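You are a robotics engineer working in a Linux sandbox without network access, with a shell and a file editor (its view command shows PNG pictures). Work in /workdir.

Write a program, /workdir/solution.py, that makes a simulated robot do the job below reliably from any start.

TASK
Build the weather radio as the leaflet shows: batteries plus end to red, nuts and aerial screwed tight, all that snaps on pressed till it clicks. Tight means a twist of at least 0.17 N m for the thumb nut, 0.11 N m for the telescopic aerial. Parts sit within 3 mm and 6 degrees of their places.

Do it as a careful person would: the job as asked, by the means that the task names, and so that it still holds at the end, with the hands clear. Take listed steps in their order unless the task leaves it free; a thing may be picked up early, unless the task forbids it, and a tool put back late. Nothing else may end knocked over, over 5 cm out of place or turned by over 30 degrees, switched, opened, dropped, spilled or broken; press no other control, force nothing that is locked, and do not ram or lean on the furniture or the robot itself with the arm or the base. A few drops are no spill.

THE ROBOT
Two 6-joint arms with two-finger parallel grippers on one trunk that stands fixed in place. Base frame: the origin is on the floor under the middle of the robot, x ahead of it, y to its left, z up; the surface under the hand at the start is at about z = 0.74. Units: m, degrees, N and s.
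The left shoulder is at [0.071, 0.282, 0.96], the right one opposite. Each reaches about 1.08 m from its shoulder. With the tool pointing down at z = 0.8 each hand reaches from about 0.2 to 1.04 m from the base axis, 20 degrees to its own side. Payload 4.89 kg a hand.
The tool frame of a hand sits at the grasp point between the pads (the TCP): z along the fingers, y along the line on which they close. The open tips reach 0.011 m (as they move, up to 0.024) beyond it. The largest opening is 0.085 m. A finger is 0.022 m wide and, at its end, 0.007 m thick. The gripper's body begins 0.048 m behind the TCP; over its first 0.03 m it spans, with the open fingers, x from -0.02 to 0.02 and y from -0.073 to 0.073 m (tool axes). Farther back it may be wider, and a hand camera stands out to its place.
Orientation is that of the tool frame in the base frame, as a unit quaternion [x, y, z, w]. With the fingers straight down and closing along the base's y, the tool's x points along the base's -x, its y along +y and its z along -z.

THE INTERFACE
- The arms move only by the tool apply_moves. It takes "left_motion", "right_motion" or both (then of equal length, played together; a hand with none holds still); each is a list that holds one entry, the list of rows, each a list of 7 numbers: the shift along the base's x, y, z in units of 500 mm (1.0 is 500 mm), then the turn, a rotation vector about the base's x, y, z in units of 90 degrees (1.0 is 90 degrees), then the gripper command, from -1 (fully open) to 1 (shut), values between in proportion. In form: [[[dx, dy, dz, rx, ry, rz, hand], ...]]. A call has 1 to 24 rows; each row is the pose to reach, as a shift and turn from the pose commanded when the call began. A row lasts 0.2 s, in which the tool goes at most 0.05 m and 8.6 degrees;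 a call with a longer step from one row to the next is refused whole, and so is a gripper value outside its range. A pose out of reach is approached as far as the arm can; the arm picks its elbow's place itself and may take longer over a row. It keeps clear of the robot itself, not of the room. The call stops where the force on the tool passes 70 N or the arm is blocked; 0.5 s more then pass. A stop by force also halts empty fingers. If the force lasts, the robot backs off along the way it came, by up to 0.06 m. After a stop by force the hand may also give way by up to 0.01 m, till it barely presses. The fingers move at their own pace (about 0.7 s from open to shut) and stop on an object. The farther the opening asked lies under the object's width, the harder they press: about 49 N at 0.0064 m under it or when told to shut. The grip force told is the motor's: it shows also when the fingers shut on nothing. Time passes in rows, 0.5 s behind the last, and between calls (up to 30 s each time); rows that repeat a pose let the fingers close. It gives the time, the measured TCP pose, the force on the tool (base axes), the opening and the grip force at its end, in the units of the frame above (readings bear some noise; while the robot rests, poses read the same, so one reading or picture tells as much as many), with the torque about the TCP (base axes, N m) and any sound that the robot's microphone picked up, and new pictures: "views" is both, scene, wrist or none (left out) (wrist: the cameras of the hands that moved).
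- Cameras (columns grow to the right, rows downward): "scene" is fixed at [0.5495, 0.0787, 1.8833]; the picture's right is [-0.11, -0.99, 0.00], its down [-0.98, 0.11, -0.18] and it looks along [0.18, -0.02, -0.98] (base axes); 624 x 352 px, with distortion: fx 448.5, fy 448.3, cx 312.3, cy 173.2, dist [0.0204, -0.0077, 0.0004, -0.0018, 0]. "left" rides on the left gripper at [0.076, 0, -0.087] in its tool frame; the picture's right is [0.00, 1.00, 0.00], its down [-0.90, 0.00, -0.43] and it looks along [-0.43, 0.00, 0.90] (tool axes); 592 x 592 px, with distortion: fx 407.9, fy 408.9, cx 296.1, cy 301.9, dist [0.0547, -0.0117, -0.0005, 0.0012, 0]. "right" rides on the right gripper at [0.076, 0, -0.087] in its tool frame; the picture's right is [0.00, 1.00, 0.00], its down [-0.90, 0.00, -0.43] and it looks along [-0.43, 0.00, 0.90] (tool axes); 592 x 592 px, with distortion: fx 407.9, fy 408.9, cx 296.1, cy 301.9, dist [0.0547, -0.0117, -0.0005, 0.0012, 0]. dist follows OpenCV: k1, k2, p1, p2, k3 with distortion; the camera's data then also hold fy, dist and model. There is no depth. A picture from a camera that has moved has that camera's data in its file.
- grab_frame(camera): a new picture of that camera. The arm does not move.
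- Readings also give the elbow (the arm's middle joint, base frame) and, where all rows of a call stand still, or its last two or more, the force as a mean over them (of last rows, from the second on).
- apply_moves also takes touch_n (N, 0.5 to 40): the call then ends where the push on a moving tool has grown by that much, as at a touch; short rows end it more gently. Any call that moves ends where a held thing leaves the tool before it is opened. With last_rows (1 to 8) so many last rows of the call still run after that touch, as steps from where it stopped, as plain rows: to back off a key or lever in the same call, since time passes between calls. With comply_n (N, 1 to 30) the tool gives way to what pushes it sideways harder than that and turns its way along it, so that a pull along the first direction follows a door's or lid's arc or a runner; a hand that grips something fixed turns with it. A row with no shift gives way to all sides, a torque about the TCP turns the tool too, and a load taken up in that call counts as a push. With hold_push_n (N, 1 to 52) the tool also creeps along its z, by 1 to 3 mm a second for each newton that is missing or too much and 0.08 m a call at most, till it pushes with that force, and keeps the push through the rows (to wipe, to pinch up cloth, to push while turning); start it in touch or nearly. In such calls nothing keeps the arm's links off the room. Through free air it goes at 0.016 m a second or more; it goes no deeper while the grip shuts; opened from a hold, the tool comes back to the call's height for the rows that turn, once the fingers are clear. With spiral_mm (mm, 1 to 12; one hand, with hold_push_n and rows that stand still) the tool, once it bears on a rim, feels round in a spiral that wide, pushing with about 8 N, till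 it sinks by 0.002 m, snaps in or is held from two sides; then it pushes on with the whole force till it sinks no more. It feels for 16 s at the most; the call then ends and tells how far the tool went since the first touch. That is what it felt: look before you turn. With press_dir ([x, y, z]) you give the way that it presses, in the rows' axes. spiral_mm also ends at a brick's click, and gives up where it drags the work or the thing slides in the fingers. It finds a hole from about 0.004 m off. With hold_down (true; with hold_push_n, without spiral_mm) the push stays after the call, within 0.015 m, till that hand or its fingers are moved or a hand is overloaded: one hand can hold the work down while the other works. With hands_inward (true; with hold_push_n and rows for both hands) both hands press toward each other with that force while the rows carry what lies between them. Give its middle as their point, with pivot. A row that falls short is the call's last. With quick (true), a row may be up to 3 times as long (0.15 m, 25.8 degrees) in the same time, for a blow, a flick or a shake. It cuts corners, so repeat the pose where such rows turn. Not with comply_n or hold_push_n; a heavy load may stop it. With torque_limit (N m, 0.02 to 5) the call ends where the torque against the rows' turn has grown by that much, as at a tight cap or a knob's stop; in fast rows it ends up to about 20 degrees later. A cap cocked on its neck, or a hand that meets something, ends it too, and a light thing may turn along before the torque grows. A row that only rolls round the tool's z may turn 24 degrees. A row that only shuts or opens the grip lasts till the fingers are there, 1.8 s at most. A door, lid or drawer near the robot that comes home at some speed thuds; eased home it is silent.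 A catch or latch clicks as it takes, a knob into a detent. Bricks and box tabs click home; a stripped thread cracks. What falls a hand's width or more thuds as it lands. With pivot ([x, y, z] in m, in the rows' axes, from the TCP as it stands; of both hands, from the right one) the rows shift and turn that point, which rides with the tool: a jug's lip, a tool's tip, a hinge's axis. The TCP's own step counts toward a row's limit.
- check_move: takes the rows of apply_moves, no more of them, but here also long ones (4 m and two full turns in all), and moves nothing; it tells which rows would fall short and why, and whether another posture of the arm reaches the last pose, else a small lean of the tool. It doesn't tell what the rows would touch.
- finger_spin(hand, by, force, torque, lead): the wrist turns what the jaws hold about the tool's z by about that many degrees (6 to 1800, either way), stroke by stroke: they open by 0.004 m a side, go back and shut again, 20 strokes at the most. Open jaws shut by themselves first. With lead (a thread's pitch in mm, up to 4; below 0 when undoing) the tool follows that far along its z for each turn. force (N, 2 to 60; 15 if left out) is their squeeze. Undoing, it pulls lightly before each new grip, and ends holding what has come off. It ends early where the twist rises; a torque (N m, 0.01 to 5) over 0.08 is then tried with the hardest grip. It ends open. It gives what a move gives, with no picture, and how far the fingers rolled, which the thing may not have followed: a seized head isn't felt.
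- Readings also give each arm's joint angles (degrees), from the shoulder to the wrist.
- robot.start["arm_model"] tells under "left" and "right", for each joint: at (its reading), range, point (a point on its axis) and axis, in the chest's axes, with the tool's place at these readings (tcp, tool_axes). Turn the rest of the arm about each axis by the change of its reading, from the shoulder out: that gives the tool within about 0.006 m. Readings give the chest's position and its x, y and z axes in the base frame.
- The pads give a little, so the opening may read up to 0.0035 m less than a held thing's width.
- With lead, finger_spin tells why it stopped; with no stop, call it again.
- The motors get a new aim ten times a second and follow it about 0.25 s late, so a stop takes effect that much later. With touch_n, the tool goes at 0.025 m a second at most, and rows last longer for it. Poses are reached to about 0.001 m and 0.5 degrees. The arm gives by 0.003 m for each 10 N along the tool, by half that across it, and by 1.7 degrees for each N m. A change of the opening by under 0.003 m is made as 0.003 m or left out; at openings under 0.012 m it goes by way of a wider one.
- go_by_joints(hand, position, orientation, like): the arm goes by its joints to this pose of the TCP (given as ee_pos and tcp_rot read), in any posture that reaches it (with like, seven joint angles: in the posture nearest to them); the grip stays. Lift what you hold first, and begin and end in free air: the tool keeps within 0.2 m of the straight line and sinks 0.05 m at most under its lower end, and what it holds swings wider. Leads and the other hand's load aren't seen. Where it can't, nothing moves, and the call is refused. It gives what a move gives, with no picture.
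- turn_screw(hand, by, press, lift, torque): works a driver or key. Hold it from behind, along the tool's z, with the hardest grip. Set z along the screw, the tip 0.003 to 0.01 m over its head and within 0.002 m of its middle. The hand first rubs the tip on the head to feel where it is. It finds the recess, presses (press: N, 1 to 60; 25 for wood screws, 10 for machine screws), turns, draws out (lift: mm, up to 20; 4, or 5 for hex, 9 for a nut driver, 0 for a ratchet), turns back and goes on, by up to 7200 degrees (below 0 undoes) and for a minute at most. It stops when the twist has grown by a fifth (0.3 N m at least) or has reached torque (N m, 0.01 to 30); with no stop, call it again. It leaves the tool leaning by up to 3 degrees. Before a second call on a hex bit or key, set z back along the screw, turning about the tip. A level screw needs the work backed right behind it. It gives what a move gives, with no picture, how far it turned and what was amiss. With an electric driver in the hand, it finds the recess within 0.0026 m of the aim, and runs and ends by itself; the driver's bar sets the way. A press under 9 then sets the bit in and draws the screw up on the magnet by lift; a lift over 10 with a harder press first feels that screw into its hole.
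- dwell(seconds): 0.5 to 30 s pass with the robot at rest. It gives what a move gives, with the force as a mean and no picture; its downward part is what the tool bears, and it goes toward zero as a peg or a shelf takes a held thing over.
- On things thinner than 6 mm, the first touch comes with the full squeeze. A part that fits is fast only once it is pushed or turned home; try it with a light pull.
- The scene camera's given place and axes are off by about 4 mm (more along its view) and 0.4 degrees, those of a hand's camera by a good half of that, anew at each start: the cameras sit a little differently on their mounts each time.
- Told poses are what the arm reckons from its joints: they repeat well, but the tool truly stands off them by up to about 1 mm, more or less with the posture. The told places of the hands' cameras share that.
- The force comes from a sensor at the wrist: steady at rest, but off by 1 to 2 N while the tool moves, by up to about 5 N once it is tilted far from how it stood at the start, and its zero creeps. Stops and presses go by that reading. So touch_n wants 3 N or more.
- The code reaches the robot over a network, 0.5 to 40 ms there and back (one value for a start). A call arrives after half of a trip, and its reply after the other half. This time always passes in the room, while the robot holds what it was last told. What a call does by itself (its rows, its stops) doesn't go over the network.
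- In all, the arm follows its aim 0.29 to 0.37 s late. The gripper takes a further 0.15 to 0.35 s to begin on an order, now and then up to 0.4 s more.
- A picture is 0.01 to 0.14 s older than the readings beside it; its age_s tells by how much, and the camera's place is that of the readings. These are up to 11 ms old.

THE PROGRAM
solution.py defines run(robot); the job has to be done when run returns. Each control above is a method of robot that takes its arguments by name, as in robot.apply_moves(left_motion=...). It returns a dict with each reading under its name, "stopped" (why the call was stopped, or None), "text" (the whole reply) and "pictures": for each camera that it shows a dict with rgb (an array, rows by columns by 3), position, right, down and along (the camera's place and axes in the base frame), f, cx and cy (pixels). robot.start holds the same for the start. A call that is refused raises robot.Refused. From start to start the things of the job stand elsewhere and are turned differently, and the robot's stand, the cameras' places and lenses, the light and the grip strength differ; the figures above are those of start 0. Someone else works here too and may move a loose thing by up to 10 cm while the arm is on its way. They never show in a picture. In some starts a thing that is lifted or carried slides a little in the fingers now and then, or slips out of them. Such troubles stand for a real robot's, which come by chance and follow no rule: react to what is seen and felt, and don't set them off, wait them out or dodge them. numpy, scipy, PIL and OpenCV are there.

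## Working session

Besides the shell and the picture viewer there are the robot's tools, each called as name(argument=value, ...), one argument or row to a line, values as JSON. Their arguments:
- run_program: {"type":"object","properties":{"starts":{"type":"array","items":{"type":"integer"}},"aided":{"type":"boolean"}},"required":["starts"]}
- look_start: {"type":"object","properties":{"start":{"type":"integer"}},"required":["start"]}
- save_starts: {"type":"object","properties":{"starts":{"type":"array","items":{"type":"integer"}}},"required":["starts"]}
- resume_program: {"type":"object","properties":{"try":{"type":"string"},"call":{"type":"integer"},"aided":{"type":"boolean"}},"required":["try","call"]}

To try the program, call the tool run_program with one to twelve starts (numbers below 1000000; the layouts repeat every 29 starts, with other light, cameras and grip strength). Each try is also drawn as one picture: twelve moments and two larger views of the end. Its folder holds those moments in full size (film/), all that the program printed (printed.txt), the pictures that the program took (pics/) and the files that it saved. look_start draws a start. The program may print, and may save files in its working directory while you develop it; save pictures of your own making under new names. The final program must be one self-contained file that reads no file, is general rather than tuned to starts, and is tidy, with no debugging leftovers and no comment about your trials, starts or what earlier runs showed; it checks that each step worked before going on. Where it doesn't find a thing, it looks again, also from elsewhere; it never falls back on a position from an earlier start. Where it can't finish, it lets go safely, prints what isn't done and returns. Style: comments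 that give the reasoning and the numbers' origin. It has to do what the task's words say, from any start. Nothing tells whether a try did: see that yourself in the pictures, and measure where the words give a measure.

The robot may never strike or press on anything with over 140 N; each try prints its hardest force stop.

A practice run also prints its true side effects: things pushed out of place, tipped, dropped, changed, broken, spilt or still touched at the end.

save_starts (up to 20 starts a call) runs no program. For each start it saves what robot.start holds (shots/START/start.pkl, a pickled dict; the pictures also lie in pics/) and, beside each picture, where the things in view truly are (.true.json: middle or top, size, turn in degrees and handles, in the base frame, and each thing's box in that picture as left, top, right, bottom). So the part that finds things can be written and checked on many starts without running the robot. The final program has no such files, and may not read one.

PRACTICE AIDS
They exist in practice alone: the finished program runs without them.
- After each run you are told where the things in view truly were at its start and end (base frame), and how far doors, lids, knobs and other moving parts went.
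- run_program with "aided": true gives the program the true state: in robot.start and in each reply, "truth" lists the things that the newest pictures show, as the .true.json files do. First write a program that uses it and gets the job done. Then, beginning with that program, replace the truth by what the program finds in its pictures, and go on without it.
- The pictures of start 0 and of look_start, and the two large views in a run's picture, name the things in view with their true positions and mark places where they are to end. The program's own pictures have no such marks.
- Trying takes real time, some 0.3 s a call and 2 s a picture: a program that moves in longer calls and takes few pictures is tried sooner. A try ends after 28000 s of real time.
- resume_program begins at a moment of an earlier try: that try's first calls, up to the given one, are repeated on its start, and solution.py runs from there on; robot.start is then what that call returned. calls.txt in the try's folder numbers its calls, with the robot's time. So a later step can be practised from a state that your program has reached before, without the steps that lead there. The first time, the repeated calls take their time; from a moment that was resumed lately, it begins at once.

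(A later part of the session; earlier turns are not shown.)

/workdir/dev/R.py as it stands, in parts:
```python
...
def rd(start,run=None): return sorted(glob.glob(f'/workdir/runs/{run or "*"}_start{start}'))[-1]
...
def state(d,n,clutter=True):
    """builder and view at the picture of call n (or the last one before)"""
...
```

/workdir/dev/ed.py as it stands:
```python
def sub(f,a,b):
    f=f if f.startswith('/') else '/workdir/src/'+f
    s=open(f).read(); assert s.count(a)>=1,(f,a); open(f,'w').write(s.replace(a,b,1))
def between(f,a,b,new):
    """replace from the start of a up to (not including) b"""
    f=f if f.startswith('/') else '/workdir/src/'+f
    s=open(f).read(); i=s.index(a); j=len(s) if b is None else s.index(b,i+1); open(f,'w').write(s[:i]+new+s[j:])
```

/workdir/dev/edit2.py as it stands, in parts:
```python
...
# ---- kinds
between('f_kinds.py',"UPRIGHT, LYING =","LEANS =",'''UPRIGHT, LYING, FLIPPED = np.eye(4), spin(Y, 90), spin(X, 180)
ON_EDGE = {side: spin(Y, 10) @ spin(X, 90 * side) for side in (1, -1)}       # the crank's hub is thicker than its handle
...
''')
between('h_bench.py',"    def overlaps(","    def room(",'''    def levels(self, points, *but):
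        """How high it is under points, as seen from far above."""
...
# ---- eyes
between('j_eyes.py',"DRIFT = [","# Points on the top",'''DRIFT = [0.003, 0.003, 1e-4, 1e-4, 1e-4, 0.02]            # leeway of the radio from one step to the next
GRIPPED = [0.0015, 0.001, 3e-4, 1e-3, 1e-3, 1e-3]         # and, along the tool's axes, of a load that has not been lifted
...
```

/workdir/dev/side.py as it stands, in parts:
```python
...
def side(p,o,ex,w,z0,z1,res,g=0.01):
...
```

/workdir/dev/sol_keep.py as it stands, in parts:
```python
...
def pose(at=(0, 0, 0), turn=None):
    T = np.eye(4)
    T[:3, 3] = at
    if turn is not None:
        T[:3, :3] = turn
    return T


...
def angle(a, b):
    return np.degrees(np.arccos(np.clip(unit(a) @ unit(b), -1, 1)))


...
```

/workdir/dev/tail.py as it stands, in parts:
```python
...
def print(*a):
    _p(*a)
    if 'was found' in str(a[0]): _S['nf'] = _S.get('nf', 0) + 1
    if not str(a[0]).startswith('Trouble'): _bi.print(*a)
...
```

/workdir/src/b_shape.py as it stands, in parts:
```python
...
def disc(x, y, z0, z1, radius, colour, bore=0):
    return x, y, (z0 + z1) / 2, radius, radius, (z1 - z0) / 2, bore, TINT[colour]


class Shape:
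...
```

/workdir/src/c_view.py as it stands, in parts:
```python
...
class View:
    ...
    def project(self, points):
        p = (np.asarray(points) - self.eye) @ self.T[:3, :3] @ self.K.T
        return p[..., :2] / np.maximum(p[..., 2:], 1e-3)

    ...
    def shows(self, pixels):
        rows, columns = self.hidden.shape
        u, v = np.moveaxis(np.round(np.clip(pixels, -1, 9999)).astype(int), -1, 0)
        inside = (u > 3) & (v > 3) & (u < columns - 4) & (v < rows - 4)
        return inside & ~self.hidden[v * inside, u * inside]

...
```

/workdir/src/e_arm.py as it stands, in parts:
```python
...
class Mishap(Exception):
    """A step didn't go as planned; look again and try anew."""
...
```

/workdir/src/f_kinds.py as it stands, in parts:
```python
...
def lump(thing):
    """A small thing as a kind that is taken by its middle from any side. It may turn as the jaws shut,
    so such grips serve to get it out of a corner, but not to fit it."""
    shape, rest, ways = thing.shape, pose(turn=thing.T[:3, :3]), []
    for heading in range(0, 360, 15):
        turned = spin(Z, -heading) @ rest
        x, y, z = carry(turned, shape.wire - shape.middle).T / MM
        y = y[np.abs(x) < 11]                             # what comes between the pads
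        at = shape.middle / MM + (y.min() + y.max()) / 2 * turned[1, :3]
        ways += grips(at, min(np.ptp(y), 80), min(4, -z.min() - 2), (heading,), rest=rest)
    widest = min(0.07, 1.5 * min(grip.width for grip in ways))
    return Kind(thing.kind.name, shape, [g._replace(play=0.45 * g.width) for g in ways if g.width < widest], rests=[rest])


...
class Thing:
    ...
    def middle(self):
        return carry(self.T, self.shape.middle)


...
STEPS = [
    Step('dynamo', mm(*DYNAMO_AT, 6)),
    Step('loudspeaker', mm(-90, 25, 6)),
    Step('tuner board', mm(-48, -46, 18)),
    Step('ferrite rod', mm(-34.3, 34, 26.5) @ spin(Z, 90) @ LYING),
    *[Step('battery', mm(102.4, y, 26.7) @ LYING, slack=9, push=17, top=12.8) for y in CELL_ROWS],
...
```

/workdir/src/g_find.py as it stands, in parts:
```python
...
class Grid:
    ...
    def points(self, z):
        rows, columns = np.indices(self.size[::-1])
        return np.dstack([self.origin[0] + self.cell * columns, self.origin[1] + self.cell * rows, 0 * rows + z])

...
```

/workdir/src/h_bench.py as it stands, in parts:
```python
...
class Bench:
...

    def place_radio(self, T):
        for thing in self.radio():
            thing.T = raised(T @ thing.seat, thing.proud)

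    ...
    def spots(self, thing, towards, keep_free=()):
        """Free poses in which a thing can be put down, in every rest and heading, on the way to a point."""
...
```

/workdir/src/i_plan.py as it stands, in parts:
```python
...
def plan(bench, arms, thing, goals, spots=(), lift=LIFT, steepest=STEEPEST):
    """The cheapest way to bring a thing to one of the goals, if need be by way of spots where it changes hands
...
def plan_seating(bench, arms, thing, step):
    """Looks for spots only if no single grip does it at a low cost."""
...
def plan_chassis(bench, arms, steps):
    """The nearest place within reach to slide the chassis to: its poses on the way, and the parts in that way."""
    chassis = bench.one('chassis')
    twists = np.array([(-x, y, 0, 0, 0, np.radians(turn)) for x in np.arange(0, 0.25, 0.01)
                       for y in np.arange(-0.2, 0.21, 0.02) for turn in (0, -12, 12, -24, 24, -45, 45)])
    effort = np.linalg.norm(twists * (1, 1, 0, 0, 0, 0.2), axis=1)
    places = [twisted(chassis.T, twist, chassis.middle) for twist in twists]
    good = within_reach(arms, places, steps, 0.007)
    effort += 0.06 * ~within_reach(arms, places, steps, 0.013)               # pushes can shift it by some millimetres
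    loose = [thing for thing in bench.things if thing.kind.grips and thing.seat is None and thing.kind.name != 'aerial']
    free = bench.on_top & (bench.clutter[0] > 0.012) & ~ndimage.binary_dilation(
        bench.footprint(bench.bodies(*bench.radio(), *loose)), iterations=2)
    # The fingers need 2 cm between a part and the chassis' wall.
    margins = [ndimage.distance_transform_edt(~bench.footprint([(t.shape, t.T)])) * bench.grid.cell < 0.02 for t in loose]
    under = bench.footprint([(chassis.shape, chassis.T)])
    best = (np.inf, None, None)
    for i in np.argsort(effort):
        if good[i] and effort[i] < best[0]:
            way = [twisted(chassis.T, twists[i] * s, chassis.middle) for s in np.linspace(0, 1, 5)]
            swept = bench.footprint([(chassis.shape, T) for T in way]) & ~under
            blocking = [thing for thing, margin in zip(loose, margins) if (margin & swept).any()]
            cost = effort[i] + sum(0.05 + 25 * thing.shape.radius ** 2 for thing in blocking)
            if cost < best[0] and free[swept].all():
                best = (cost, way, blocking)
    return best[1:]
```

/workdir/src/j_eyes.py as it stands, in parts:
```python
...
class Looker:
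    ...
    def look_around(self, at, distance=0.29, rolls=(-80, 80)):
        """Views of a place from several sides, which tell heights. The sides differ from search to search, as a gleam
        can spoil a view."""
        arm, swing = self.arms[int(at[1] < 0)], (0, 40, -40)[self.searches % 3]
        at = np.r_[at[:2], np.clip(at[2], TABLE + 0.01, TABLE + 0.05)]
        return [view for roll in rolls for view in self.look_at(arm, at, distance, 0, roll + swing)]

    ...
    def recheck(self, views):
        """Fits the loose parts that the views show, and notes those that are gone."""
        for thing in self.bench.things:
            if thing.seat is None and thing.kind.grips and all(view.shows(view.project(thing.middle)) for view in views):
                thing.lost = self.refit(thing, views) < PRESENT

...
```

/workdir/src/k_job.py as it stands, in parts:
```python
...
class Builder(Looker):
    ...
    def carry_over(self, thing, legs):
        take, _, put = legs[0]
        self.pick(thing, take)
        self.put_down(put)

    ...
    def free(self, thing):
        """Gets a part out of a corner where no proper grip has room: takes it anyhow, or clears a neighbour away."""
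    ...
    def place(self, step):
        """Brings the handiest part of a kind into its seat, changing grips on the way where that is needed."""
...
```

```bash
cd /workdir; cat src/k_job.py; cat dev/tail.py dev/R.py dev/mk.py dev/lib.py dev/S.sh dev/L.sh
```

```text
# ---------------------------------------------------------------------------------------------
# Building
# ---------------------------------------------------------------------------------------------

AROUND = np.array([spin(Z, heading) for heading in range(0, 360, 15)])
PRESSES = (15, 25, 35, 45, 52)                # N; push fits take up to 45
# The aerial's rod slips in the fingers at about the twist asked for, so its knurled foot is taken from the side.
FOOT_GRIPS = [Grip(mm(0, 0, z) @ tool_turn(0, lean, 180), 0.0176) for z, lean in ((28, 50), (27, 55), (27, 62))]
STROKE = 30                                   # degrees
NUDGES = [(0, 0), (1.2, 0), (-1.2, 0), (0, 1.2), (0, -1.2)]                  # mm; where to try next if a part meets a rim


class Builder(Looker):
    tried = None                              # the hold that is being worked with

    @property
    def clicked(self):
        return self.sounds[-1:] == ['snap']

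    def take(self, thing, hold):
        """Looks at the thing from 8 and from 3.5 cm, grips it, and checks its width."""
        arm, grasp, views = hold.arm, inverse(thing.T) @ hold.tool, []
        arm.asked, self.tried = hold.opening, hold
        self.travel(arm, backed(hold.tool, LOOK))
        for distance in (0.035, 0):
            views.append(self.look(arm))
            self.confirm(thing, views)
            if not arm.move(backed(thing.T @ grasp, distance), 0.006, touch_n=6):
                raise Mishap(f'the fingers met something on their way to the {thing.kind.name}')
        arm.set_fingers(0)
        if not -hold.grip.play < arm.opening - hold.grip.width < 0.0025:
            raise Mishap(f'the {thing.kind.name} is not in the fingers as planned')
        # The arm misses its aim by some tenths of a millimetre. Across the pads the jaws make up for that.
        miss = inverse(arm.T) @ thing.T @ grasp
        arm.in_hand = pose(miss[:3, 3] * (1, 0, 1)) @ spin(Y, turn_between(UPRIGHT, miss)[1]) @ inverse(hold.grip.tool)
        arm.load, arm.hold = thing, hold._replace(tool=arm.T)

    def pick(self, thing, hold):
        arm = hold.arm
        self.take(thing, hold)
        self.note_load(arm, self.look(arm))
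        arm.move(raised(arm.T, LIFT), 0.008)

    def put_down(self, hold):
        arm, thing, self.tried = hold.arm, hold.arm.load, hold
        place = hold.tool @ inverse(hold.grip.tool)
        self.travel(arm, raised(hold.tool, LIFT))
        self.follow_load(arm, self.look(arm))
        tool = place @ inverse(arm.in_hand)
        arm.move(raised(tool, LIFT))
        arm.feel(raised(tool, -0.004))
        if arm.T[2, 3] - tool[2, 3] > 0.005:
            raise Mishap(f'something lies where the {arm.load.kind.name} was to be put')
        arm.let_go(hold.opening)
        thing.T, thing.stuck = place, False

    def put_aside(self, arm):
        """Puts the load on a free spot, or else back where it lay."""
        thing = arm.load
        holds = [best_hold(self.bench, arm, thing, T, arm.hold.grip) for T in self.bench.spots(thing, thing.middle)]
        self.put_down(min(holds + [arm.hold._replace(cost=9)], key=lambda hold: hold.cost))

    def carry_over(self, thing, legs):
        take, _, put = legs[0]
        self.pick(thing, take)
        self.put_down(put)

    def slide_chassis(self, step):
        """Nuts and aerial can only be screwed with the fingers straight down, which the arms can't do far out.
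        So the chassis is first brought to where that serves for all seats; later only if it has been moved."""
        bench, chassis, steps = self.bench, self.chassis, STEPS[STEPS.index(step):]
        needs = (steps, 0.006) if step is STEPS[0] else ([step], 0.003 if step.twist else -0.02)
        while not within_reach(self.arms, [chassis.T], *needs)[0]:
            way, blocking = plan_chassis(bench, self.arms, steps)
            if way is None:
                raise Mishap('there is no place within reach for the chassis')
            if blocking:
                thing = min(blocking, key=lambda thing: thing.shape.radius)
                spots = bench.spots(thing, way[-1][:3, 3], [(chassis.shape, T) for T in way])
                legs = plan(bench, self.arms, thing, spots)
                if not legs:
                    raise Mishap(f'the {thing.kind.name} can not be cleared out of the way of the chassis')
                self.carry_over(thing, legs)
                continue
            legs = plan(bench, self.arms, chassis, way[-1:])
            if not legs:
                raise Mishap('the chassis can not be gripped')
            take, _, put = legs[0]
            self.take(chassis, take)
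            take.arm.move(way[-1] @ take.grip.tool, 0.01)
            take.arm.let_go(put.opening)
            self.follow_radio([self.look(take.arm)])

    def lower(self, arm, tool, step, feel_round):
        """Feels a part into its seat and pushes it home; True if it came down far enough."""
        def high():
            return arm.T[2, 3] - tool[2, 3]

        def sink(force):
            before = np.inf
            while before - high() > MM and high() > -MM and not self.clicked:
                before = high()
                arm.push(force)

        arm.move(raised(tool, HOVER))
        rest = arm.force
        if arm.move(raised(tool, 0.016), 0.006, touch_n=6):
            arm.feel(raised(tool, -0.003))
        if step.push:
            sink(6)
            if (feel_round or high() > step.slack) and not self.clicked:
                arm.push(8, spiral_mm=3 + 2 * feel_round)
                sink(step.push)
            elif step.push > 6:
                sink(step.push)
        arm.ease(rest)
        return self.clicked or high() < step.slack + 0.002 * (step.push > 0)

    def insert(self, thing, step, hold):
        """A part that can be pushed finds its seat by feeling round; the bulb is tried at a few places instead."""
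        arm, chassis, self.tried = hold.arm, self.chassis, hold
        seat = inverse(chassis.T) @ hold.tool @ inverse(hold.grip.tool)
        for retry, nudge in enumerate(NUDGES[:2] if step.push else NUDGES):
            self.travel(arm, raised(chassis.T @ seat @ inverse(arm.in_hand), HOVER))
            view = self.look(arm)
            self.follow_load(arm, view)
            if thing.kind.name != 'panel':                # it hides the chassis
                self.follow_radio([view])
            if self.lower(arm, mm(*nudge, 0) @ chassis.T @ seat @ inverse(arm.in_hand), step, bool(retry or thing.stuck)):
                arm.let_go(hold.opening)
                thing.seat, thing.proud, thing.stuck = step.seat, step.above * (step.push > 0 and not self.clicked), False
                if not step.push:                         # it drops the rest of the way
                    thing.T = raised(thing.T, -step.above)
                return
            arm.move(raised(arm.T, HOVER), 0.01)
        self.radio_in_doubt = True
        self.put_aside(arm)
        if thing.fallen and thing.kind.hollow:            # it may well have its hole on top
            thing.T = thing.T @ pose(2 * thing.shape.middle) @ FLIPPED
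        raise Mishap(f'the {thing.kind.name} does not go into its place')

    def inspect(self, thing, step, arm):
        """Checks that a part has stayed in its seat; presses and screws will tell more by touch. Feeling round
        can drag the radio along, so that is fitted too. If one picture leaves a doubt, two more are taken."""
        def seated(views):
            if len(views) > 1 or thing.kind.name != 'panel':
                self.refit(self.chassis, views, DRIFT)
            near = neighbours(self.bench.bodies(thing), thing.shape, thing.T)
            T, share = fit(views, thing.shape, thing.T, ASKEW / 2, near)
            return share > 0.2 and (step.top or step.twist or step.holds(inverse(self.chassis.T) @ T))

        if not (seated([self.look(arm)]) or seated(self.look_around(thing.middle))):
            self.give_up_seat(thing, 'is not in its place')
        self.bench.place_radio(self.chassis.T)

    @staticmethod
    def give_up_seat(thing, why):
        thing.seat, thing.lost, thing.fallen = None, True, True
        raise Mishap(f'the {thing.kind.name} {why}')

    def hold_upright(self, thing, grips, gaps=GAPS):
        """The best hold on a seated part by one of the grips, which may be turned to any heading."""
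        headings = inverse(pose(turn=thing.T[:3, :3])) @ AROUND
        hold = min((best_hold(self.bench, arm, thing, thing.T, grip, symmetries=headings, gaps=gaps)
                    for arm in self.arms for grip in grips),
                   key=lambda hold: hold.cost + 0.5 * np.linalg.norm((hold.arm.T - thing.T)[:2, 3]))
        if hold.cost == np.inf:
            raise Mishap(f'no hand can get at the {thing.kind.name}')
        return hold

    def approach(self, thing, hold):
        """Brings the hand close to a hold on a seated part, and returns that hold's pose as now seen."""
        grasp = inverse(thing.T) @ hold.tool
        hold.arm.asked, self.tried = hold.opening, hold
        self.travel(hold.arm, backed(hold.tool, HOVER))
        self.follow_radio([self.look(hold.arm)])
        return thing.T @ grasp

    def touch_top(self, thing, top, above=0.008):
        """Sets the shut fingertips on a part, feeling their way from so far above. Returns the arm, its force
        in free air, and the part's height above where it should be."""
        tips = [Grip(mm(0, 0, top) @ raised(backed(tool_turn(0, lean, 180), tip_reach(0)), above), 0) for lean in (0, 12)]
        hold = self.hold_upright(thing, tips, gaps=[0])
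        arm, tool = hold.arm, self.approach(thing, hold)
        arm.move(raised(tool, 0.004), 0.01)
        rest = arm.force
        if not arm.feel(raised(tool, -above - 0.008)):
            self.give_up_seat(thing, 'is not in its place')
        return arm, rest, arm.T[2, 3] - tool[2, 3] + above

    def press(self, thing, step):
        arm, rest, high = self.touch_top(thing, step.top)
        for force in PRESSES:
            if not self.clicked:
                arm.push(force)
        arm.ease(rest)
        arm.move(backed(arm.T, LOOK), 0.02)
        if not self.clicked:
            thing.seat, thing.stuck = None, True
            raise Mishap(f'the {thing.kind.name} does not click')
        thing.proud = 0.0

    def spin_down(self, thing, torque, turns):
        """Twirls a part down its thread from above; True if the twist rose to the torque within so many turns."""
        hold = self.hold_upright(thing, thing.kind.grips[:1])
        arm, tool = hold.arm, self.approach(thing, hold)
        if not arm.move(tool, 0.006, touch_n=6):
            raise Mishap(f'the fingers met something on their way to the {thing.kind.name}')
        for _ in range(turns):
            turns -= arm.twirl(min(1440, int(360 * turns)), torque) / 360
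            if arm.stopped or turns < 0.3:
                break
        tight = 'rose to the torque' in arm.stopped
        arm.let_go(hold.opening)
        return tight

    def tighten_foot(self, thing, torque):
        """Turns the aerial clockwise by its foot, stroke by stroke, till two strokes running end at the torque."""
        strokes = [[best_hold(self.bench, arm, thing, thing.T, grip, symmetries=(heading @ spin(Z, -turn))[None])
                    for turn in (0, STROKE / 2, STROKE)] for arm in self.arms for grip in FOOT_GRIPS for heading in AROUND]
        holds = min(strokes, key=lambda holds: sum(hold.cost for hold in holds))
        if any(hold.cost == np.inf for hold in holds):
            raise Mishap('no hand can get at the foot of the aerial')
        arm, tool, stops = holds[0].arm, self.approach(thing, holds[0]), 0
        for _ in range(15):
            if not arm.move(tool, 0.006, touch_n=8):
                raise Mishap('the fingers met something on their way to the aerial')
            arm.set_fingers(0)
            way = [twisted(arm.T, np.radians([0, 0, 0, 0, 0, -turn]), tool[:3, 3]) for turn in range(2, STROKE + 1, 2)]
            stops = 0 if arm.follow(way, torque_limit=torque) else stops + 1
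            arm.set_fingers(holds[0].opening)
            if stops == 2:
                break
        arm.let_go(holds[0].opening)
        return stops == 2

    def screw(self, thing, step):
        """The twist aimed at lies well above the one asked for, as the wrist's reading is noisy."""
        if thing.kind.name == 'aerial':
            self.spin_down(thing, 0.07, 5)
            tight = self.tighten_foot(thing, step.twist + 0.1)
        else:
            tight = self.spin_down(thing, step.twist + 0.05, 8)
        if not tight:
            self.give_up_seat(thing, 'does not get tight')
        thing.proud = 0.0
        self.bench.place_radio(self.chassis.T)
        arm, _, high = self.touch_top(thing, thing.shape.high[2] / MM, 0.012)
        arm.move(backed(arm.T, HOVER), 0.02)
        if high > 0.0025:
            raise Mishap(f'the {thing.kind.name} is tight before it is down')

    def free(self, thing):
        """Gets a part out of a corner where no proper grip has room: takes it anyhow, or clears a neighbour away."""
        bench = self.bench
        near = [other for other in bench.things if other.kind.grips and other.seat is None and other is not thing
                and np.linalg.norm(other.middle - thing.middle) < other.shape.radius + 0.06]
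        for loose in [thing] + sorted(near, key=lambda other: np.linalg.norm(other.middle - thing.middle)):
            for kind in (loose.kind, lump(loose)):
                around = [(BALL, pose(thing.middle))]
                legs = plan(bench, self.arms, loose, bench.spots(loose, loose.middle, around, kind), kind=kind)
                if legs:
                    return self.carry_over(loose, legs)
        self.recheck(self.look_around(thing.middle))
        raise Mishap(f'no hand can bring the {thing.kind.name} to its place')

    def place(self, step):
        """Brings the handiest part of a kind into its seat, changing grips on the way where that is needed."""
        for _ in range(5):
            things = self.loose(step.kind)
            for thing in things:
                if step.holds(inverse(self.chassis.T) @ thing.T) and not thing.stuck:         # it fell right into place
                    thing.seat, thing.proud = step.seat, step.above * (step.push > 0)
                    return
            plans = [(plan_seating(self.bench, self.arms, thing, step), thing) for thing in things]
            plans = [(legs, thing) for legs, thing in plans if legs]
            if not plans:
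                self.free(things[0])
                continue
            legs, thing = min(plans, key=lambda p: sum(take.cost + put.cost + HANDLING for take, _, put in p[0]))
            if len(legs) == 1:
                take, _, put = legs[0]
                self.pick(thing, take)
                self.insert(thing, step, put)
                self.inspect(thing, step, put.arm)
                return
< truncated lines 289-375 >
...1000, 0)} yaw {x['yaw']} tilt {x['tilt']} z {x['foot_top_z']}"
class _Rec:
    def __init__(s, robot):
        s.r, s.start, s.Refused = robot, robot.start, robot.Refused
        s.dump('start', {}, robot.start)
    def dump(s, name, kw, r):
        if _S['f'] is None: return
        d = dict(r); d['pictures'] = {c: {k: v for k, v in p.items() if k != 'rgb'} for c, p in (r.get('pictures') or {}).items()}
        _pk.dump((name, kw, d), _S['f']); _S['f'].flush()
    def __getattr__(s, name):
        def call(**kw):
            r = getattr(s.r, name)(**kw); _S['n'] += 1; _S['t'] = r.get('time_s', _S['t'])
            if r.get('pictures') and r.get('truth') is not None: _S['truth'] = r['truth']
            s.dump(name, kw, r)
            side = kw.get('hand') or ('left' if 'left_motion' in kw else 'right')
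            odd = [l[:230].replace('the left tool went since the first touch', 'went').replace('the right tool went since the first touch', 'went').replace('the twist at the wrist', 'twist') for l in r['text'].split('\n') if l and 'joints allow' not in l and not l.startswith(('time_s', 'left_', 'right_', 'chest', 'strokes', 'picture'))]
            odd = ['touch' if 'as much as was asked' in l else l for l in odd]
            opts = {k[:6]: round(v, 2) for k, v in kw.items() if not k.endswith('motion') and k not in ('views', 'press_dir', 'hand', 'force', 'lead')}
            if odd or 'hold_push_n' in kw or 'torque_limit' in kw:
                _p('   ', side[0], name[:6], opts, 'at', _r(np.array(r[side + '_ee_pos']) * 1000), 'F', _r(r[side + '_force']), 'tz', r[side + '_wrist_torque'][2], 'w', r[side + '_grip_width'], '|', '; '.join(odd))
            return r
        return call
def _wrap(cls, name, before=None, after=None):
    f = getattr(cls, name)
    def g(s, *a, **k):
        m = before(s, *a, **k) if before else None
        r = f(s, *a, **k)
        if after: after(s, m, r, *a, **k)
        return r
    setattr(cls, name, g)
def _h(h): return f"{h.arm.side[0]} lean {angle(h.tool[:3, 2], -Z):.0f} w {h.grip.width * 1000:.0f} open {h.opening * 1000:.0f} cost {h.cost:.1f} at {_r(h.tool[:3, 3], 3)}"
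_find, _fit = find, fit
def find(views, bench, kind, *a):
    r = _find(views, bench, kind, *a); _p('  find', kind.name, f'{r[0]:.2f}', '' if r[1] is None else _r(r[1].middle, 3) + _r(r[1].T[2, :3], 2) + _true(r[1])); return r
_wrap(Looker, 'refit', lambda s, t, *a: t.T, lambda s, T0, r, t, v, *a: _p('  refit', t.kind.name, len(v), f'share {r:.2f}', _rel(T0, t.T, t.shape.middle), _true(t) if t.kind.name != 'chassis' else ''))
_wrap(Looker, 'sight_load', None, lambda s, m, r, arm, v, H, *a: _p('  sight', f'share {r[1]:.2f}', _rel(H, r[0], arm.load.shape.middle), _true(arm.load)))
_wrap(Looker, 'follow_load', None, lambda s, m, r, arm, v: arm.in_hand is not arm.first_sight[0] and _p('  SLID', _rel(arm.first_sight[0], arm.in_hand, arm.load.shape.middle), _true(arm.load)))
def _search(s, k, *a):
    _p('SEARCH', k.name)
    if _S.get('nf', 0) >= 2: raise SystemError('gave up searching')
_wrap(Looker, 'search', _search)
_wrap(Builder, 'take', lambda s, t, h: _p(' take', t.kind.name, _h(h)), lambda s, m, r, t, h: _p(f'  gripped {h.arm.opening * 1000:.1f} F', _r(h.arm.force)))
_wrap(Builder, 'put_down', lambda s, h: _p(' put_down', _h(h)))
_wrap(Builder, 'insert', lambda s, t, st, h: _p(' insert', t.kind.name, _h(h)))
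_wrap(Builder, 'lower', None, lambda s, m, r, arm, tool, st, fr: _p('  lowered', r, _rel(tool, arm.T, axes=s.chassis.T[:3, :3]), 'F', _r(arm.force), s.sounds))
_wrap(Builder, 'approach', lambda s, t, h: _p(' approach', t.kind.name, _h(h)))
_wrap(Builder, 'touch_top', None, lambda s, m, r, t, *a: _p(f'  top high {r[2] * 1000:.1f} z {r[0].T[2, 3] * 1000:.1f}'))
_wrap(Arm, 'ease', None, lambda s, m, r, rest: _p(f'  eased z {s.T[2, 3] * 1000:.1f} F', _r(s.force - rest)))
def _insp(s, T0, r, t, st, arm):
    T, sh = _fit([_S['view']], t.shape, T0, ASKEW / 2, neighbours(s.bench.bodies(t), t.shape, T0))
    _p('  inspect', t.kind.name, f'share {sh:.2f}', _rel(T0, T, t.shape.middle, s.chassis.T[:3, :3]), _true(t))
_wrap(Builder, 'inspect', lambda s, t, st, arm: t.T, _insp)
_wrap(Looker, 'examine', None, lambda s, m, r, t, v: _p('  examined', t.kind.name, r, _r(t.middle, 3), 'up', _r(t.T[2, :3], 2), _true(t)))
def _snap(s, m, view, arm):
    _S['view'] = view; b = s.bench
    d = dict(n=_S['n'], side=arm.side, pic={k: v for k, v in arm.pictures[arm.side].items() if k != 'rgb'}, truth=_S['truth'], low=b.low, high=b.high, solids=s.chassis and s.chassis.shape.solids,
             things=[(t.kind.name, t.T, t.seat, t.lost, t.fallen) for t in b.things],
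             arms=[dict({k: getattr(a, k) for k in ('T', 'opening', 'asked', 'mount_error', 'top_colour', 'in_hand', 'first_sight')}, hold=a.hold and a.hold._replace(arm=None, grip=tuple(a.hold.grip))[:], load=b.things.index(a.load) if a.load in b.things else None) for a in s.arms])
    if _S.get('cl') is not b.clutter: _S['cl'] = b.clutter; d['clutter'] = (np.packbits(b.clutter == 0), b.foreign, b.on_top)
    with open('snaps.pkl', 'ab') as f: _pk.dump(d, f)
_wrap(Looker, 'look', None, _snap)
_wrap(Looker, 'relocate_radio', lambda s: _p('RELOCATE'))
def _step(s, st):
    _S['b'] = s; _p('STEP', STEPS.index(st), st.kind.name, f"cpu {_tm.process_time():.0f} t {_S['t']:.0f}")
_wrap(Builder, 'work', _step)
_wrap(Builder, 'recover', lambda s: _p('RECOVER'))
import random as _rd
_rng = _rd.Random(1)
def _drop(s, arm, why):
    t = arm.load; arm.load = None; t.lost = t.fallen = True; _p('  SABOTAGE', why, t.kind.name)
    return t
def _sab_pick(s, m, r, t, hold):
    arm = hold.arm
    if getattr(t, 'mode', None) is None:
        t.mode = _rng.choice(globals().get('MODES', ['tilt', 'tilt', 'move', 'hover', 'flip'])) if _rng.random() < globals().get('SAB', 0) and t.kind.name in globals().get('ONLY', KINDS) else ''
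        if t.mode == 'flip' and not t.kind.hollow: t.mode = 'tilt'
    mode = t.mode
    if mode in ('tilt', 'move'):
        t.mode = ''
        if mode == 'tilt' and t.shape.radius < 0.07:
            for a in _rng.sample([50, 40, -35, -25], 4):
                G = raised(arm.T, 0.012) @ spin(Y, a)
                if arm.reaches(G) and angle(G[:3, 2], -Z) < 55 and s.bench.room(arm.spheres(G, 0.06), t).min() > 0.005: arm.move(G); break
            _drop(s, arm, mode); arm.set_fingers(arm.opening + 0.012); arm.follow([arm.T] * 3)
        else:
            d = unit((s.chassis.middle - t.middle) * (1, 1, 0)) * 0.012 + 0.008 * Z
            _drop(s, arm, mode); arm.asked = arm.opening + 0.012; arm.follow([pose(d * k) @ arm.T for k in range(1, 5)])
        raise Mishap(f'the {t.kind.name} was dropped on purpose')
_wrap(Builder, 'pick', None, _sab_pick)
def _sab_lower(s, arm, tool, st, fr):
    t = arm.load
    if getattr(t, 'mode', '') == 'hover':
        t.mode = ''; G = pose((_rng.uniform(-.03, .03), _rng.uniform(-.03, .03), 0.005)) @ arm.T
        if s.bench.room(arm.spheres(G, arm.opening + .012), t).min() > 0.004: arm.move(G)
        _drop(s, arm, 'hover'); arm.set_fingers(arm.opening + 0.012); arm.follow([arm.T] * 3)
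        raise Mishap(f'the {t.kind.name} was dropped on purpose')
_wrap(Builder, 'lower', _sab_lower)
def _sab_insert(s, t, st, hold):
    if getattr(t, 'mode', '') == 'flip':
        t.mode = ''; _p('  SABOTAGE flip', t.kind.name); s.put_aside(hold.arm)
        for _ in range(4):
            sp = s.bench.spots(t, t.middle); legs = plan(s.bench, s.arms, t, [T for T in sp if T[2, 2] < -0.9], sp)
            if t.T[2, 2] < -0.9 or not legs: break
            s.carry_over(t, legs)
        t.lost = t.fallen = True
        raise Mishap(f'the {t.kind.name} was flipped on purpose')
_wrap(Builder, 'insert', _sab_insert)
_run = run
def _skipping(robot):
    b = Builder(robot); bad = []
    if b.attempt(b.take_stock):
        for st in STEPS:
            if not b.attempt(b.work, st):
                bad.append(st.kind.name); b.attempt(b.recover); b.sounds.clear()
                b.bench.things = [t for t in b.bench.things if not t.lost]
                if STEPS.index(st) < 9: break
    b.attempt(b.leave); print('Not done:', bad)
def run(robot):
    _S['f'] = open('log.pkl', 'wb')
    if 'STOP_AT' in globals(): del STEPS[STOP_AT:]
    _rng.seed(str(robot.start['left_ee_pos']) + str(robot.start['pictures']['left']['f']))
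    try: (_skipping if 'SAB' in globals() else _run)(_Rec(robot))
    except Exception: _p(_tb.format_exc()); print(_tb.format_exc()[-200:])
    _p('END', f'cpu {_tm.process_time():.0f}')
# offline access to a run's snapshots
from lib import *
from PIL import Image
def stream(f):
    with open(f,'rb') as h:
        while True:
            try: yield pickle.load(h)
            except EOFError: return
class FR: pass
_c={}
def rd(start,run=None): return sorted(glob.glob(f'/workdir/runs/{run or "*"}_start{start}'))[-1]
def snaps(d):
    if d not in _c: _c[d]=list(stream(d+'/snaps.pkl'))
    return _c[d]
def state(d,n,clutter=True):
    """builder and view at the picture of call n (or the last one before)"""
    S=snaps(d); i=max(k for k,s in enumerate(S) if s['n']<=n); s=S[i]
    r=FR(); r.start=next(stream(d+'/log.pkl'))[2] if os.path.exists(d+'/log.pkl') else load(f"/workdir/shots/{int(d.split('start')[-1])%29}/start.pkl"); B=Builder(r); b=B.bench
    b.low,b.high=s['low'],s['high']
    if b.low is None: s2=next(x for x in S if x['low'] is not None); b.low,b.high=s2['low'],s2['high']
    c=[x['clutter'] for x in S[:i+1] if 'clutter' in x][-1]
    b.foreign,b.on_top=c[1],c[2]
    if clutter: b.clutter=ndimage.distance_transform_edt(np.unpackbits(c[0])[:b.clutter.size].reshape(b.clutter.shape)==0)*b.grid.cell; b.carved=True
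    for name,T,seat,lost,fallen in s['things']:
        t=Thing(KINDS[name],T); t.seat,t.lost,t.fallen=seat,lost,fallen; b.things.append(t)
        if seat is not None and name!='chassis': t.seat=min((st.seat for st in STEPS),key=lambda x:np.abs(x-seat).sum())
    if s['solids'] is not None and len(s['solids'])!=len(CHASSIS.solids):
        B.chassis.shape=CHASSIS.joined(PANEL,STEPS[7].seat[:3,3])
        if not b.one('lid'): B.chassis.shape=B.chassis.shape.joined(LID,STEPS[8].seat[:3,3])
    for a,x in zip(B.arms,s['arms']):
        a.__dict__.update(x); a.load=None if x['load'] is None else b.things[x['load']]
        if a.top_colour is None: a.top_colour=next(y['arms'][a.side=='right']['top_colour'] for y in S if y['arms'][a.side=='right']['top_colour'] is not None)
    B.truth=s['truth']
    return B,viewof(d,s,B)
def picfile(d,s):
    S=snaps(d); fs=sorted((f for f in glob.glob(d+'/pics/*.png') if not os.path.basename(f).startswith('000')),key=lambda f:int(os.path.basename(f).split('_')[0]))
    f=fs[[x['n'] for x in S].index(s['n'])]; assert s['side'] in f; return f
def viewof(d,s,B):
    if isinstance(s,int): s=[x for x in snaps(d) if x['n']<=s][-1]
    a=B.arms[s['side']=='right']; keep=a.T,a.opening; x=s['arms'][s['side']=='right']; a.T,a.opening=x['T'],x['opening']
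    v=View(dict(s['pic'],rgb=np.array(Image.open(picfile(d,s)).convert('RGB'))),a,B.bench); a.T,a.opening=keep; return v
def label(im,t): cv2.putText(im,str(t),(4,18),0,.6,(0,255,255),2); return im
if __name__=='__main__':
    # python R.py start:n[:name,...] ... -> sheet of pictures with the outlines of the named things
    ims=[]
    for spec in sys.argv[1:]:
        st,n,*names=spec.split(':'); d=rd(st); B,v=state(d,int(n),False)
        items=[(t.shape,t.T,B.bench.bodies(t)) for t in B.bench.things if names and any(t.kind.name.startswith(x) for x in names[0].split(','))]
        ims.append(label(draw(v,items,1 if len(sys.argv)>3 else 1.6),spec))
    sheet(ims,min(3,len(ims)))
import sys,glob
s=''.join(open(f).read() for f in sorted(glob.glob('/workdir/src/[a-z]_*.py')))
if sys.argv[1:2]!=['final']: s+=open('/workdir/dev/tail.py').read()+'\n'.join(sys.argv[1:])+'\n'
compile(s,'solution.py','exec'); open('/workdir/solution.py','w').write(s); print(len(s.splitlines()),'lines')
import glob,pickle,os,time,sys
for _f in sorted(glob.glob('/workdir/src/[a-z]_*.py')): exec(compile(open(_f).read(),_f,'exec'))
def load(f): return pickle.load(open(f,'rb'))
def rundir(l): return glob.glob(f'/workdir/runs/01[678]_start{l+29}')[0]
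class FakeArm:
    def __init__(s,side): s.side=side; s.mount_error=np.eye(4); s.top_colour=None
def mkview(f,arm,b=None):
    p=load(f); arm.T,arm.opening=p['T'],p['opening']; return View(p,arm,b)
def survey_views(l):
    arms=[FakeArm('left'),FakeArm('right')]; V=[];Cv=[]; b=Bench()
    for a in arms:
        vs=[mkview(f'{rundir(l)}/{a.side}_s{k}.pkl',a,b) for k in range(4)]; a.top_colour=np.median([v.patches[0][1] for v in vs],0); V+=vs
        Cv+=[mkview(f'{rundir(l)}/{a.side}_c{k}.pkl',a,b) for k in range(3)]
    b.measure(V)
    return arms,V,Cv
def draw(v,items,sc=2,crop=None,gamma=0.8):
    im=cv2.resize((255*(np.clip(v.rgb,0,255)/255)**gamma).astype(np.uint8)[:,:,::-1],None,fx=sc,fy=sc,interpolation=cv2.INTER_CUBIC)
    allp=[]
    for it in items:
        shape,T=it[:2]; o=Outline(v,shape,T,it[2] if len(it)>2 else (),3000); px=v.project(carry(T,o.points)); off,w=o.match(T,3); allp.append(px)
        for p,a,b in zip(px,off,w):
            cv2.circle(im,tuple(np.round((p+0.5)*sc-0.5).astype(int)),1 if sc>1.5 else 0,(0,255,0) if b>0 and abs(a)<1.5 else (255,0,255),-1)
    if crop:
        c=np.vstack(allp); c=((c.min(0)+c.max(0))/2*sc).astype(int) if len(c) else np.array([300,300])*sc
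        c=np.int32(c); im=cv2.copyMakeBorder(im,crop,crop,crop,crop,0)[c[1]:c[1]+2*crop,c[0]:c[0]+2*crop]
    return np.ascontiguousarray(im)
def sheet(ims,cols,f='/workdir/dev/m.png'):
    ims=list(ims); H=max(i.shape[0] for i in ims); W=max(i.shape[1] for i in ims)
    ims=[cv2.copyMakeBorder(i,0,H-i.shape[0],0,W-i.shape[1],0) for i in ims]
    while len(ims)%cols: ims.append(ims[0]*0)
    cv2.imwrite(f,np.vstack([np.hstack(ims[i:i+cols]) for i in range(0,len(ims),cols)]))
def yaw(T): return np.degrees(np.arctan2(T[1,0],T[0,0]))
TRUE={'chassis':'radio chassis','panel':'radio panel','lid':'battery lid','battery':'radio battery','aerial':'telescopic aerial','crank':'winding crank','bulb':'alert lamp','cap':'lamp dome','stand':'parts rest','tray':'battery rest'}
#!/bin/bash
# S.sh start... : one-line-per-event summary of the latest run of each start
for s in "$@"; do f=$(ls -d /workdir/runs/*_start$s | tail -1)/dev.txt; echo "== $s $(tail -1 $f)"; grep "Trouble\|SABOT\|examined\|Error\|Not done\|SLID" $f | sed 's/ TRUE-me/ T/; s/ yaw.*tilt/ t/; s/ z \[.*//; s/Trouble: the/!/; s/-0\.0\b/0/g; s/\b0\.0\b/0/g; s/  */ /g' | grep -v "on purpose" | cut -c1-${W:-110}; done
#!/bin/bash
# L.sh start from to : trimmed log
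f=$(ls -d /workdir/runs/*_start$1 | tail -1)/dev.txt
awk "/STEP $2 /{p=1} /STEP ${3:-99} /{p=0} p" $f | sed 's/ TRUE-me/ T/; s/ yaw.*tilt/ t/; s/ z \[0.*//; s/apply_ //; s/-0\.0\b/0/g; s/\b0\.0\b/0/g; s/the right tool went since the first touch/went/; s/the left tool went since the first touch/went/; s/share //; s/  */ /g' | cut -c1-${W:-170}
```

```bash
cd /workdir; sed -n 286,360p src/k_job.py; echo ......; sed -n 1,26p dev/tail.py; cat dev/ed.py; cat dev/a1.py
```

```text
                self.insert(thing, step, put)
                self.inspect(thing, step, put.arm)
                return
            self.carry_over(thing, legs)
        raise Mishap(f'the {step.kind.name} does not come to lie as it can be fitted')

    def work(self, step):
        """Does what is still missing of a step."""
        def part():
            return next((thing for thing in self.bench.things if thing.seat is step.seat), None)

        if not part():
            self.slide_chassis(step)
            self.place(step)
        thing = part()
        if step.top and not self.clicked:
            self.press(thing, step)
        if step.twist:
            self.screw(thing, step)
        if step.kind.name in ('panel', 'lid'):            # from now on the radio is known by their edges
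            self.bench.things.remove(thing)
            shape = self.chassis.shape = self.chassis.shape.joined(thing.shape, step.seat[:3, 3])
            self.chassis.kind = Kind('chassis', shape, HANDLE_GRIPS)
        self.sounds.clear()

    def recover(self):
        """Frees the hands: a load is put down, and empty fingers open a little and draw back."""
        for arm in self.arms:
            if arm.load and arm.load.seat is None:
                self.put_aside(arm)
            elif arm.load or arm.T[2, 3] < TABLE + 0.1:
                arm.let_go(max(arm.asked, arm.opening + 0.008 * (arm.opening > 0.002)))
        if self.radio_in_doubt:
            self.relocate_radio()
        self.seek_lost()

    def attempt(self, action, *arguments):
        """Tries an action till it works, some times; False if it doesn't."""
        for retry in range(12):
            try:
                if retry:
                    self.recover()
                action(*arguments)
                return True
            except Mishap as mishap:
                print(f'Trouble: {mishap}.')
                self.bench.jinxed += [self.tried] if self.tried else []
                self.tried = None
        return False

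    def leave(self):
        """A load for which no free spot could be reached is lowered onto whatever is under it."""
        for arm in self.arms:
            if arm.load:
                arm.feel(raised(arm.T, TABLE - arm.T[2, 3]))
                arm.let_go(arm.hold.opening)
            self.park(arm)


def run(robot):
    builder, left = Builder(robot), list(STEPS)
    if builder.attempt(builder.take_stock):
        while left and builder.attempt(builder.work, left[0]):
            left.pop(0)
    if left:
        builder.attempt(builder.recover)
    builder.attempt(builder.leave)
    print('Not done: ' + ', '.join(step.kind.name for step in left) if left else 'The radio is built.')
......


# ============================ development logging (not part of the final file) ============================
import pickle as _pk, time as _tm, traceback as _tb
_S = dict(n=0, t=0.0, truth=None, f=None)
_TRUE = {'chassis': 'radio chassis', 'panel': 'radio panel', 'lid': 'battery lid', 'battery': 'radio battery', 'aerial': 'telescopic aerial',
         'crank': 'winding crank', 'bulb': 'alert lamp', 'cap': 'lamp dome', 'stand': 'parts rest', 'tray': 'battery rest'}
import builtins as _bi
def _p(*a):
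    with open('dev.txt', 'a') as f: _bi.print(f"[{_S['n']}]", *a, file=f)
def print(*a):
    _p(*a)
    if 'was found' in str(a[0]): _S['nf'] = _S.get('nf', 0) + 1
    if not str(a[0]).startswith('Trouble'): _bi.print(*a)
def _r(v, k=1): return str(np.round(np.asarray(v, float), k).tolist()).replace(',', '')
def _rel(A, B, about=np.zeros(3), axes=np.eye(3)):
    return f"{_r((carry(B, about) - carry(A, about)) @ axes * 1000)}{_r(turn_between(A, B) @ axes)}"
def _true(t):
    c = [x for x in _S['truth'] or () if x['name'] == _TRUE.get(t.kind.name, t.kind.name)]
    if not c: return ''
    x = min(c, key=lambda x: np.linalg.norm(np.array(x['centre']) - t.middle))
    return f" TRUE-me {_r((np.array(x['centre']) - t.middle) * 1000, 0)} yaw {x['yaw']} tilt {x['tilt']} z {x['foot_top_z']}"
class _Rec:
    def __init__(s, robot):
        s.r, s.start, s.Refused = robot, robot.start, robot.Refused
        s.dump('start', {}, robot.start)
def sub(f,a,b):
    f=f if f.startswith('/') else '/workdir/src/'+f
    s=open(f).read(); assert s.count(a)>=1,(f,a); open(f,'w').write(s.replace(a,b,1))
def between(f,a,b,new):
    """replace from the start of a up to (not including) b"""
    f=f if f.startswith('/') else '/workdir/src/'+f
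    s=open(f).read(); i=s.index(a); j=len(s) if b is None else s.index(b,i+1); open(f,'w').write(s[:i]+new+s[j:])
from R import *
for st,n,c,f,e in ((138,446,(203,357),(430,0),(443,592)),(138,444,(515,220),(0,143),(592,155))):
    B,v=state(rd(st),n); C,F=v.on_level([c,f],TABLE); u=unit(F-C); r=v.rays(np.array([e],float))[0]
    P=v.eye+r*((C-v.eye)@u)/(r@u); print(C.round(3),u.round(3),(P-C).round(3),'lean',angle(P-C,Z))
def why(B,t,T,lim=STEEPEST):
  b=B.bench
  for arm in B.arms:
    for gi,g in enumerate(t.kind.grips):
        tools=T@t.kind.symmetries@g.tool
        J,sp=arm.solve(tools); c=strain(arm,tools,LIFT,lim)
        for k,tool in enumerate(tools):
            lean=angle(tool[:3,2],-Z)
            w=tool[:3,3]-WRIST_TO_TCP*tool[:3,2]
            if lean<70 and tool[0,2]>0.1 and arm.side=='right':
                S=arm.spheres(tool,g.width); r=b.room(S,t); i=r.argmin()
                print(arm.side,gi,k,f'w{g.width*1000:.0f} lean {lean:.0f} roll {np.degrees(J[k,5]):.0f} spare {sp[k]:.3f} strain {c[k]:.1f} low {(S[:,2]-S[:,3]).min()-TABLE:.4f} room {r[i]:.3f}',np.round(carry(inverse(tool),S[i,:3])*1000),tightness(b,arm,t,T,tool,g.width)[0])
B,v=state(rd(144),255); t=B.bench.one('lid'); why(B,t,t.T)
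print(B.robot.start['arm_model']['right']['range'] if hasattr(B,'robot') else B.arms[1].robot.start['arm_model']['right']['range'])
```

```bash
cd /workdir/dev; cat > e.py <<'EOF'
from ed import *
between('k_job.py','    def free(self, thing):','    def place(self, step):','''    def free(self, thing):
        """Gets a part out of a corner where no proper grip has room: takes it anyhow, or clears a neighbour away."""
        def distance(other):
            return np.linalg.norm(other.middle - thing.middle) - other.shape.radius

        bench, corner = self.bench, [(CORNER, pose(thing.middle))]
        for loose in sorted(bench.movable(), key=lambda other: (other is not thing, distance(other))):
            proper = loose.kind
            for kind in [proper] * (loose is not thing) + [lump(loose)] * (loose.shape.radius < 0.05):
                loose.kind = kind
                legs = distance(loose) < 0.06 and plan(bench, self.arms, loose, bench.spots(loose, loose.middle, corner))
                loose.kind = proper
                if legs:
                    return self.carry_over(loose, legs)
        self.recheck(self.look_around(thing.middle))
        raise Mishap(f'no hand can bring the {thing.kind.name} to its place')

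''')
sub('k_job.py',"STROKE = 30 ","CORNER = Shape(disc(0, 0, 0, 1, 70, 'top'), spacing=200)                     # the room to clear for a hand\nSTROKE = 30 ")
sub('h_bench.py','''    def place_radio(self, T):''','''    def movable(self):
        return [thing for thing in self.things if thing.kind.grips and thing.seat is None]

    def place_radio(self, T):''')
sub('i_plan.py',"loose = [thing for thing in bench.things if thing.kind.grips and thing.seat is None and thing.kind.name != 'aerial']","loose = [thing for thing in bench.movable() if thing.kind.name != 'aerial']")
sub('j_eyes.py','''        for thing in self.bench.things:
            if thing.seat is None and thing.kind.grips and all(view.shows(view.project(thing.middle)) for view in views):''','''        for thing in self.bench.movable():
            if all(view.shows(view.project(thing.middle)) for view in views):''')
sub('f_kinds.py',"        y = y[np.abs(x) < 11]                             # what comes between the pads","        y = y[np.abs(x) <= max(11, np.abs(x).min())]      # what comes between the pads")
EOF
python e.py; cat > a1.py <<'EOF'
from R import *
def recede(b):
    solid=b.clutter==0
    leaflet = b.foreign & solid[0] & (np.abs(b.grid.points(0)[..., 1]) < 0.45)
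    before = leaflet & (b.grid.cell * (leaflet.cumsum(1) - 1) <= 0.5 * b.heights[:, None, None])
    b.clutter = ndimage.distance_transform_edt(~solid | before) * b.grid.cell
def h(x): return f"{x.arm.side[0]} lean {angle(x.tool[:3, 2], -Z):.0f} w {x.grip.width * 1000:.0f} open {x.opening * 1000:.0f} cost {x.cost:.1f} at {x.tool[:3, 3].round(3)}"
if __name__=='__main__':
  for st,n,name,si in ((138,448,'small knob',12),(144,255,'lid',8)):
    B,v=state(rd(st),n); recede(B.bench)
    for a in B.arms: a.load=None
    for t in [t for t in B.bench.movable() if t.kind.name==name]:
        t0=time.time(); legs=plan_seating(B.bench,B.arms,t,STEPS[si]); print(st,name,t.middle.round(3),t.T[2,:3].round(2),time.time()-t0)
        for l in legs or (): print('   ',h(l[0]),'->',h(l[2]))
        B.carry_over=lambda th,legs:print('   free',th.kind.name,h(legs[0][0]),'->',h(legs[0][2]))
        B.look_around=lambda *a:[]; B.recheck=lambda v:0
        t0=time.time()
        try: B.free(t)
        except Mishap as e: print(e)
        print(time.time()-t0)
EOF
OPENBLAS_NUM_THREADS=1 python a1.py
```

```text
138 small knob [1.027 0.182 0.748] [-0. -0.  1.] 0.26726245880126953
    l lean 30 w 22 open 44 cost 0.6 at [1.021 0.183 0.77 ] -> l lean 30 w 22 open 44 cost 0.6 at [0.681 0.126 0.77 ]
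    l lean 0 w 22 open 44 cost 0.0 at [0.687 0.124 0.767] -> l lean 1 w 22 open 44 cost 0.0 at [0.764 0.211 0.815]Traceback (most recent call last):
  File "/workdir/dev/a1.py", line 18, in <module>
    try: B.free(t)
         ~~~~~~^^^
  File "/workdir/src/k_job.py", line 264, in free
    for kind in [proper] * (loose is not thing) + [lump(loose)] * (loose.shape.radius < 0.05):
                                                  ~~~~~~~~~~~~~~^~~~~~~~~~~~~~~~~~~~~~~~~~~~~
TypeError: can't multiply sequence by non-int of type 'numpy.bool'
```

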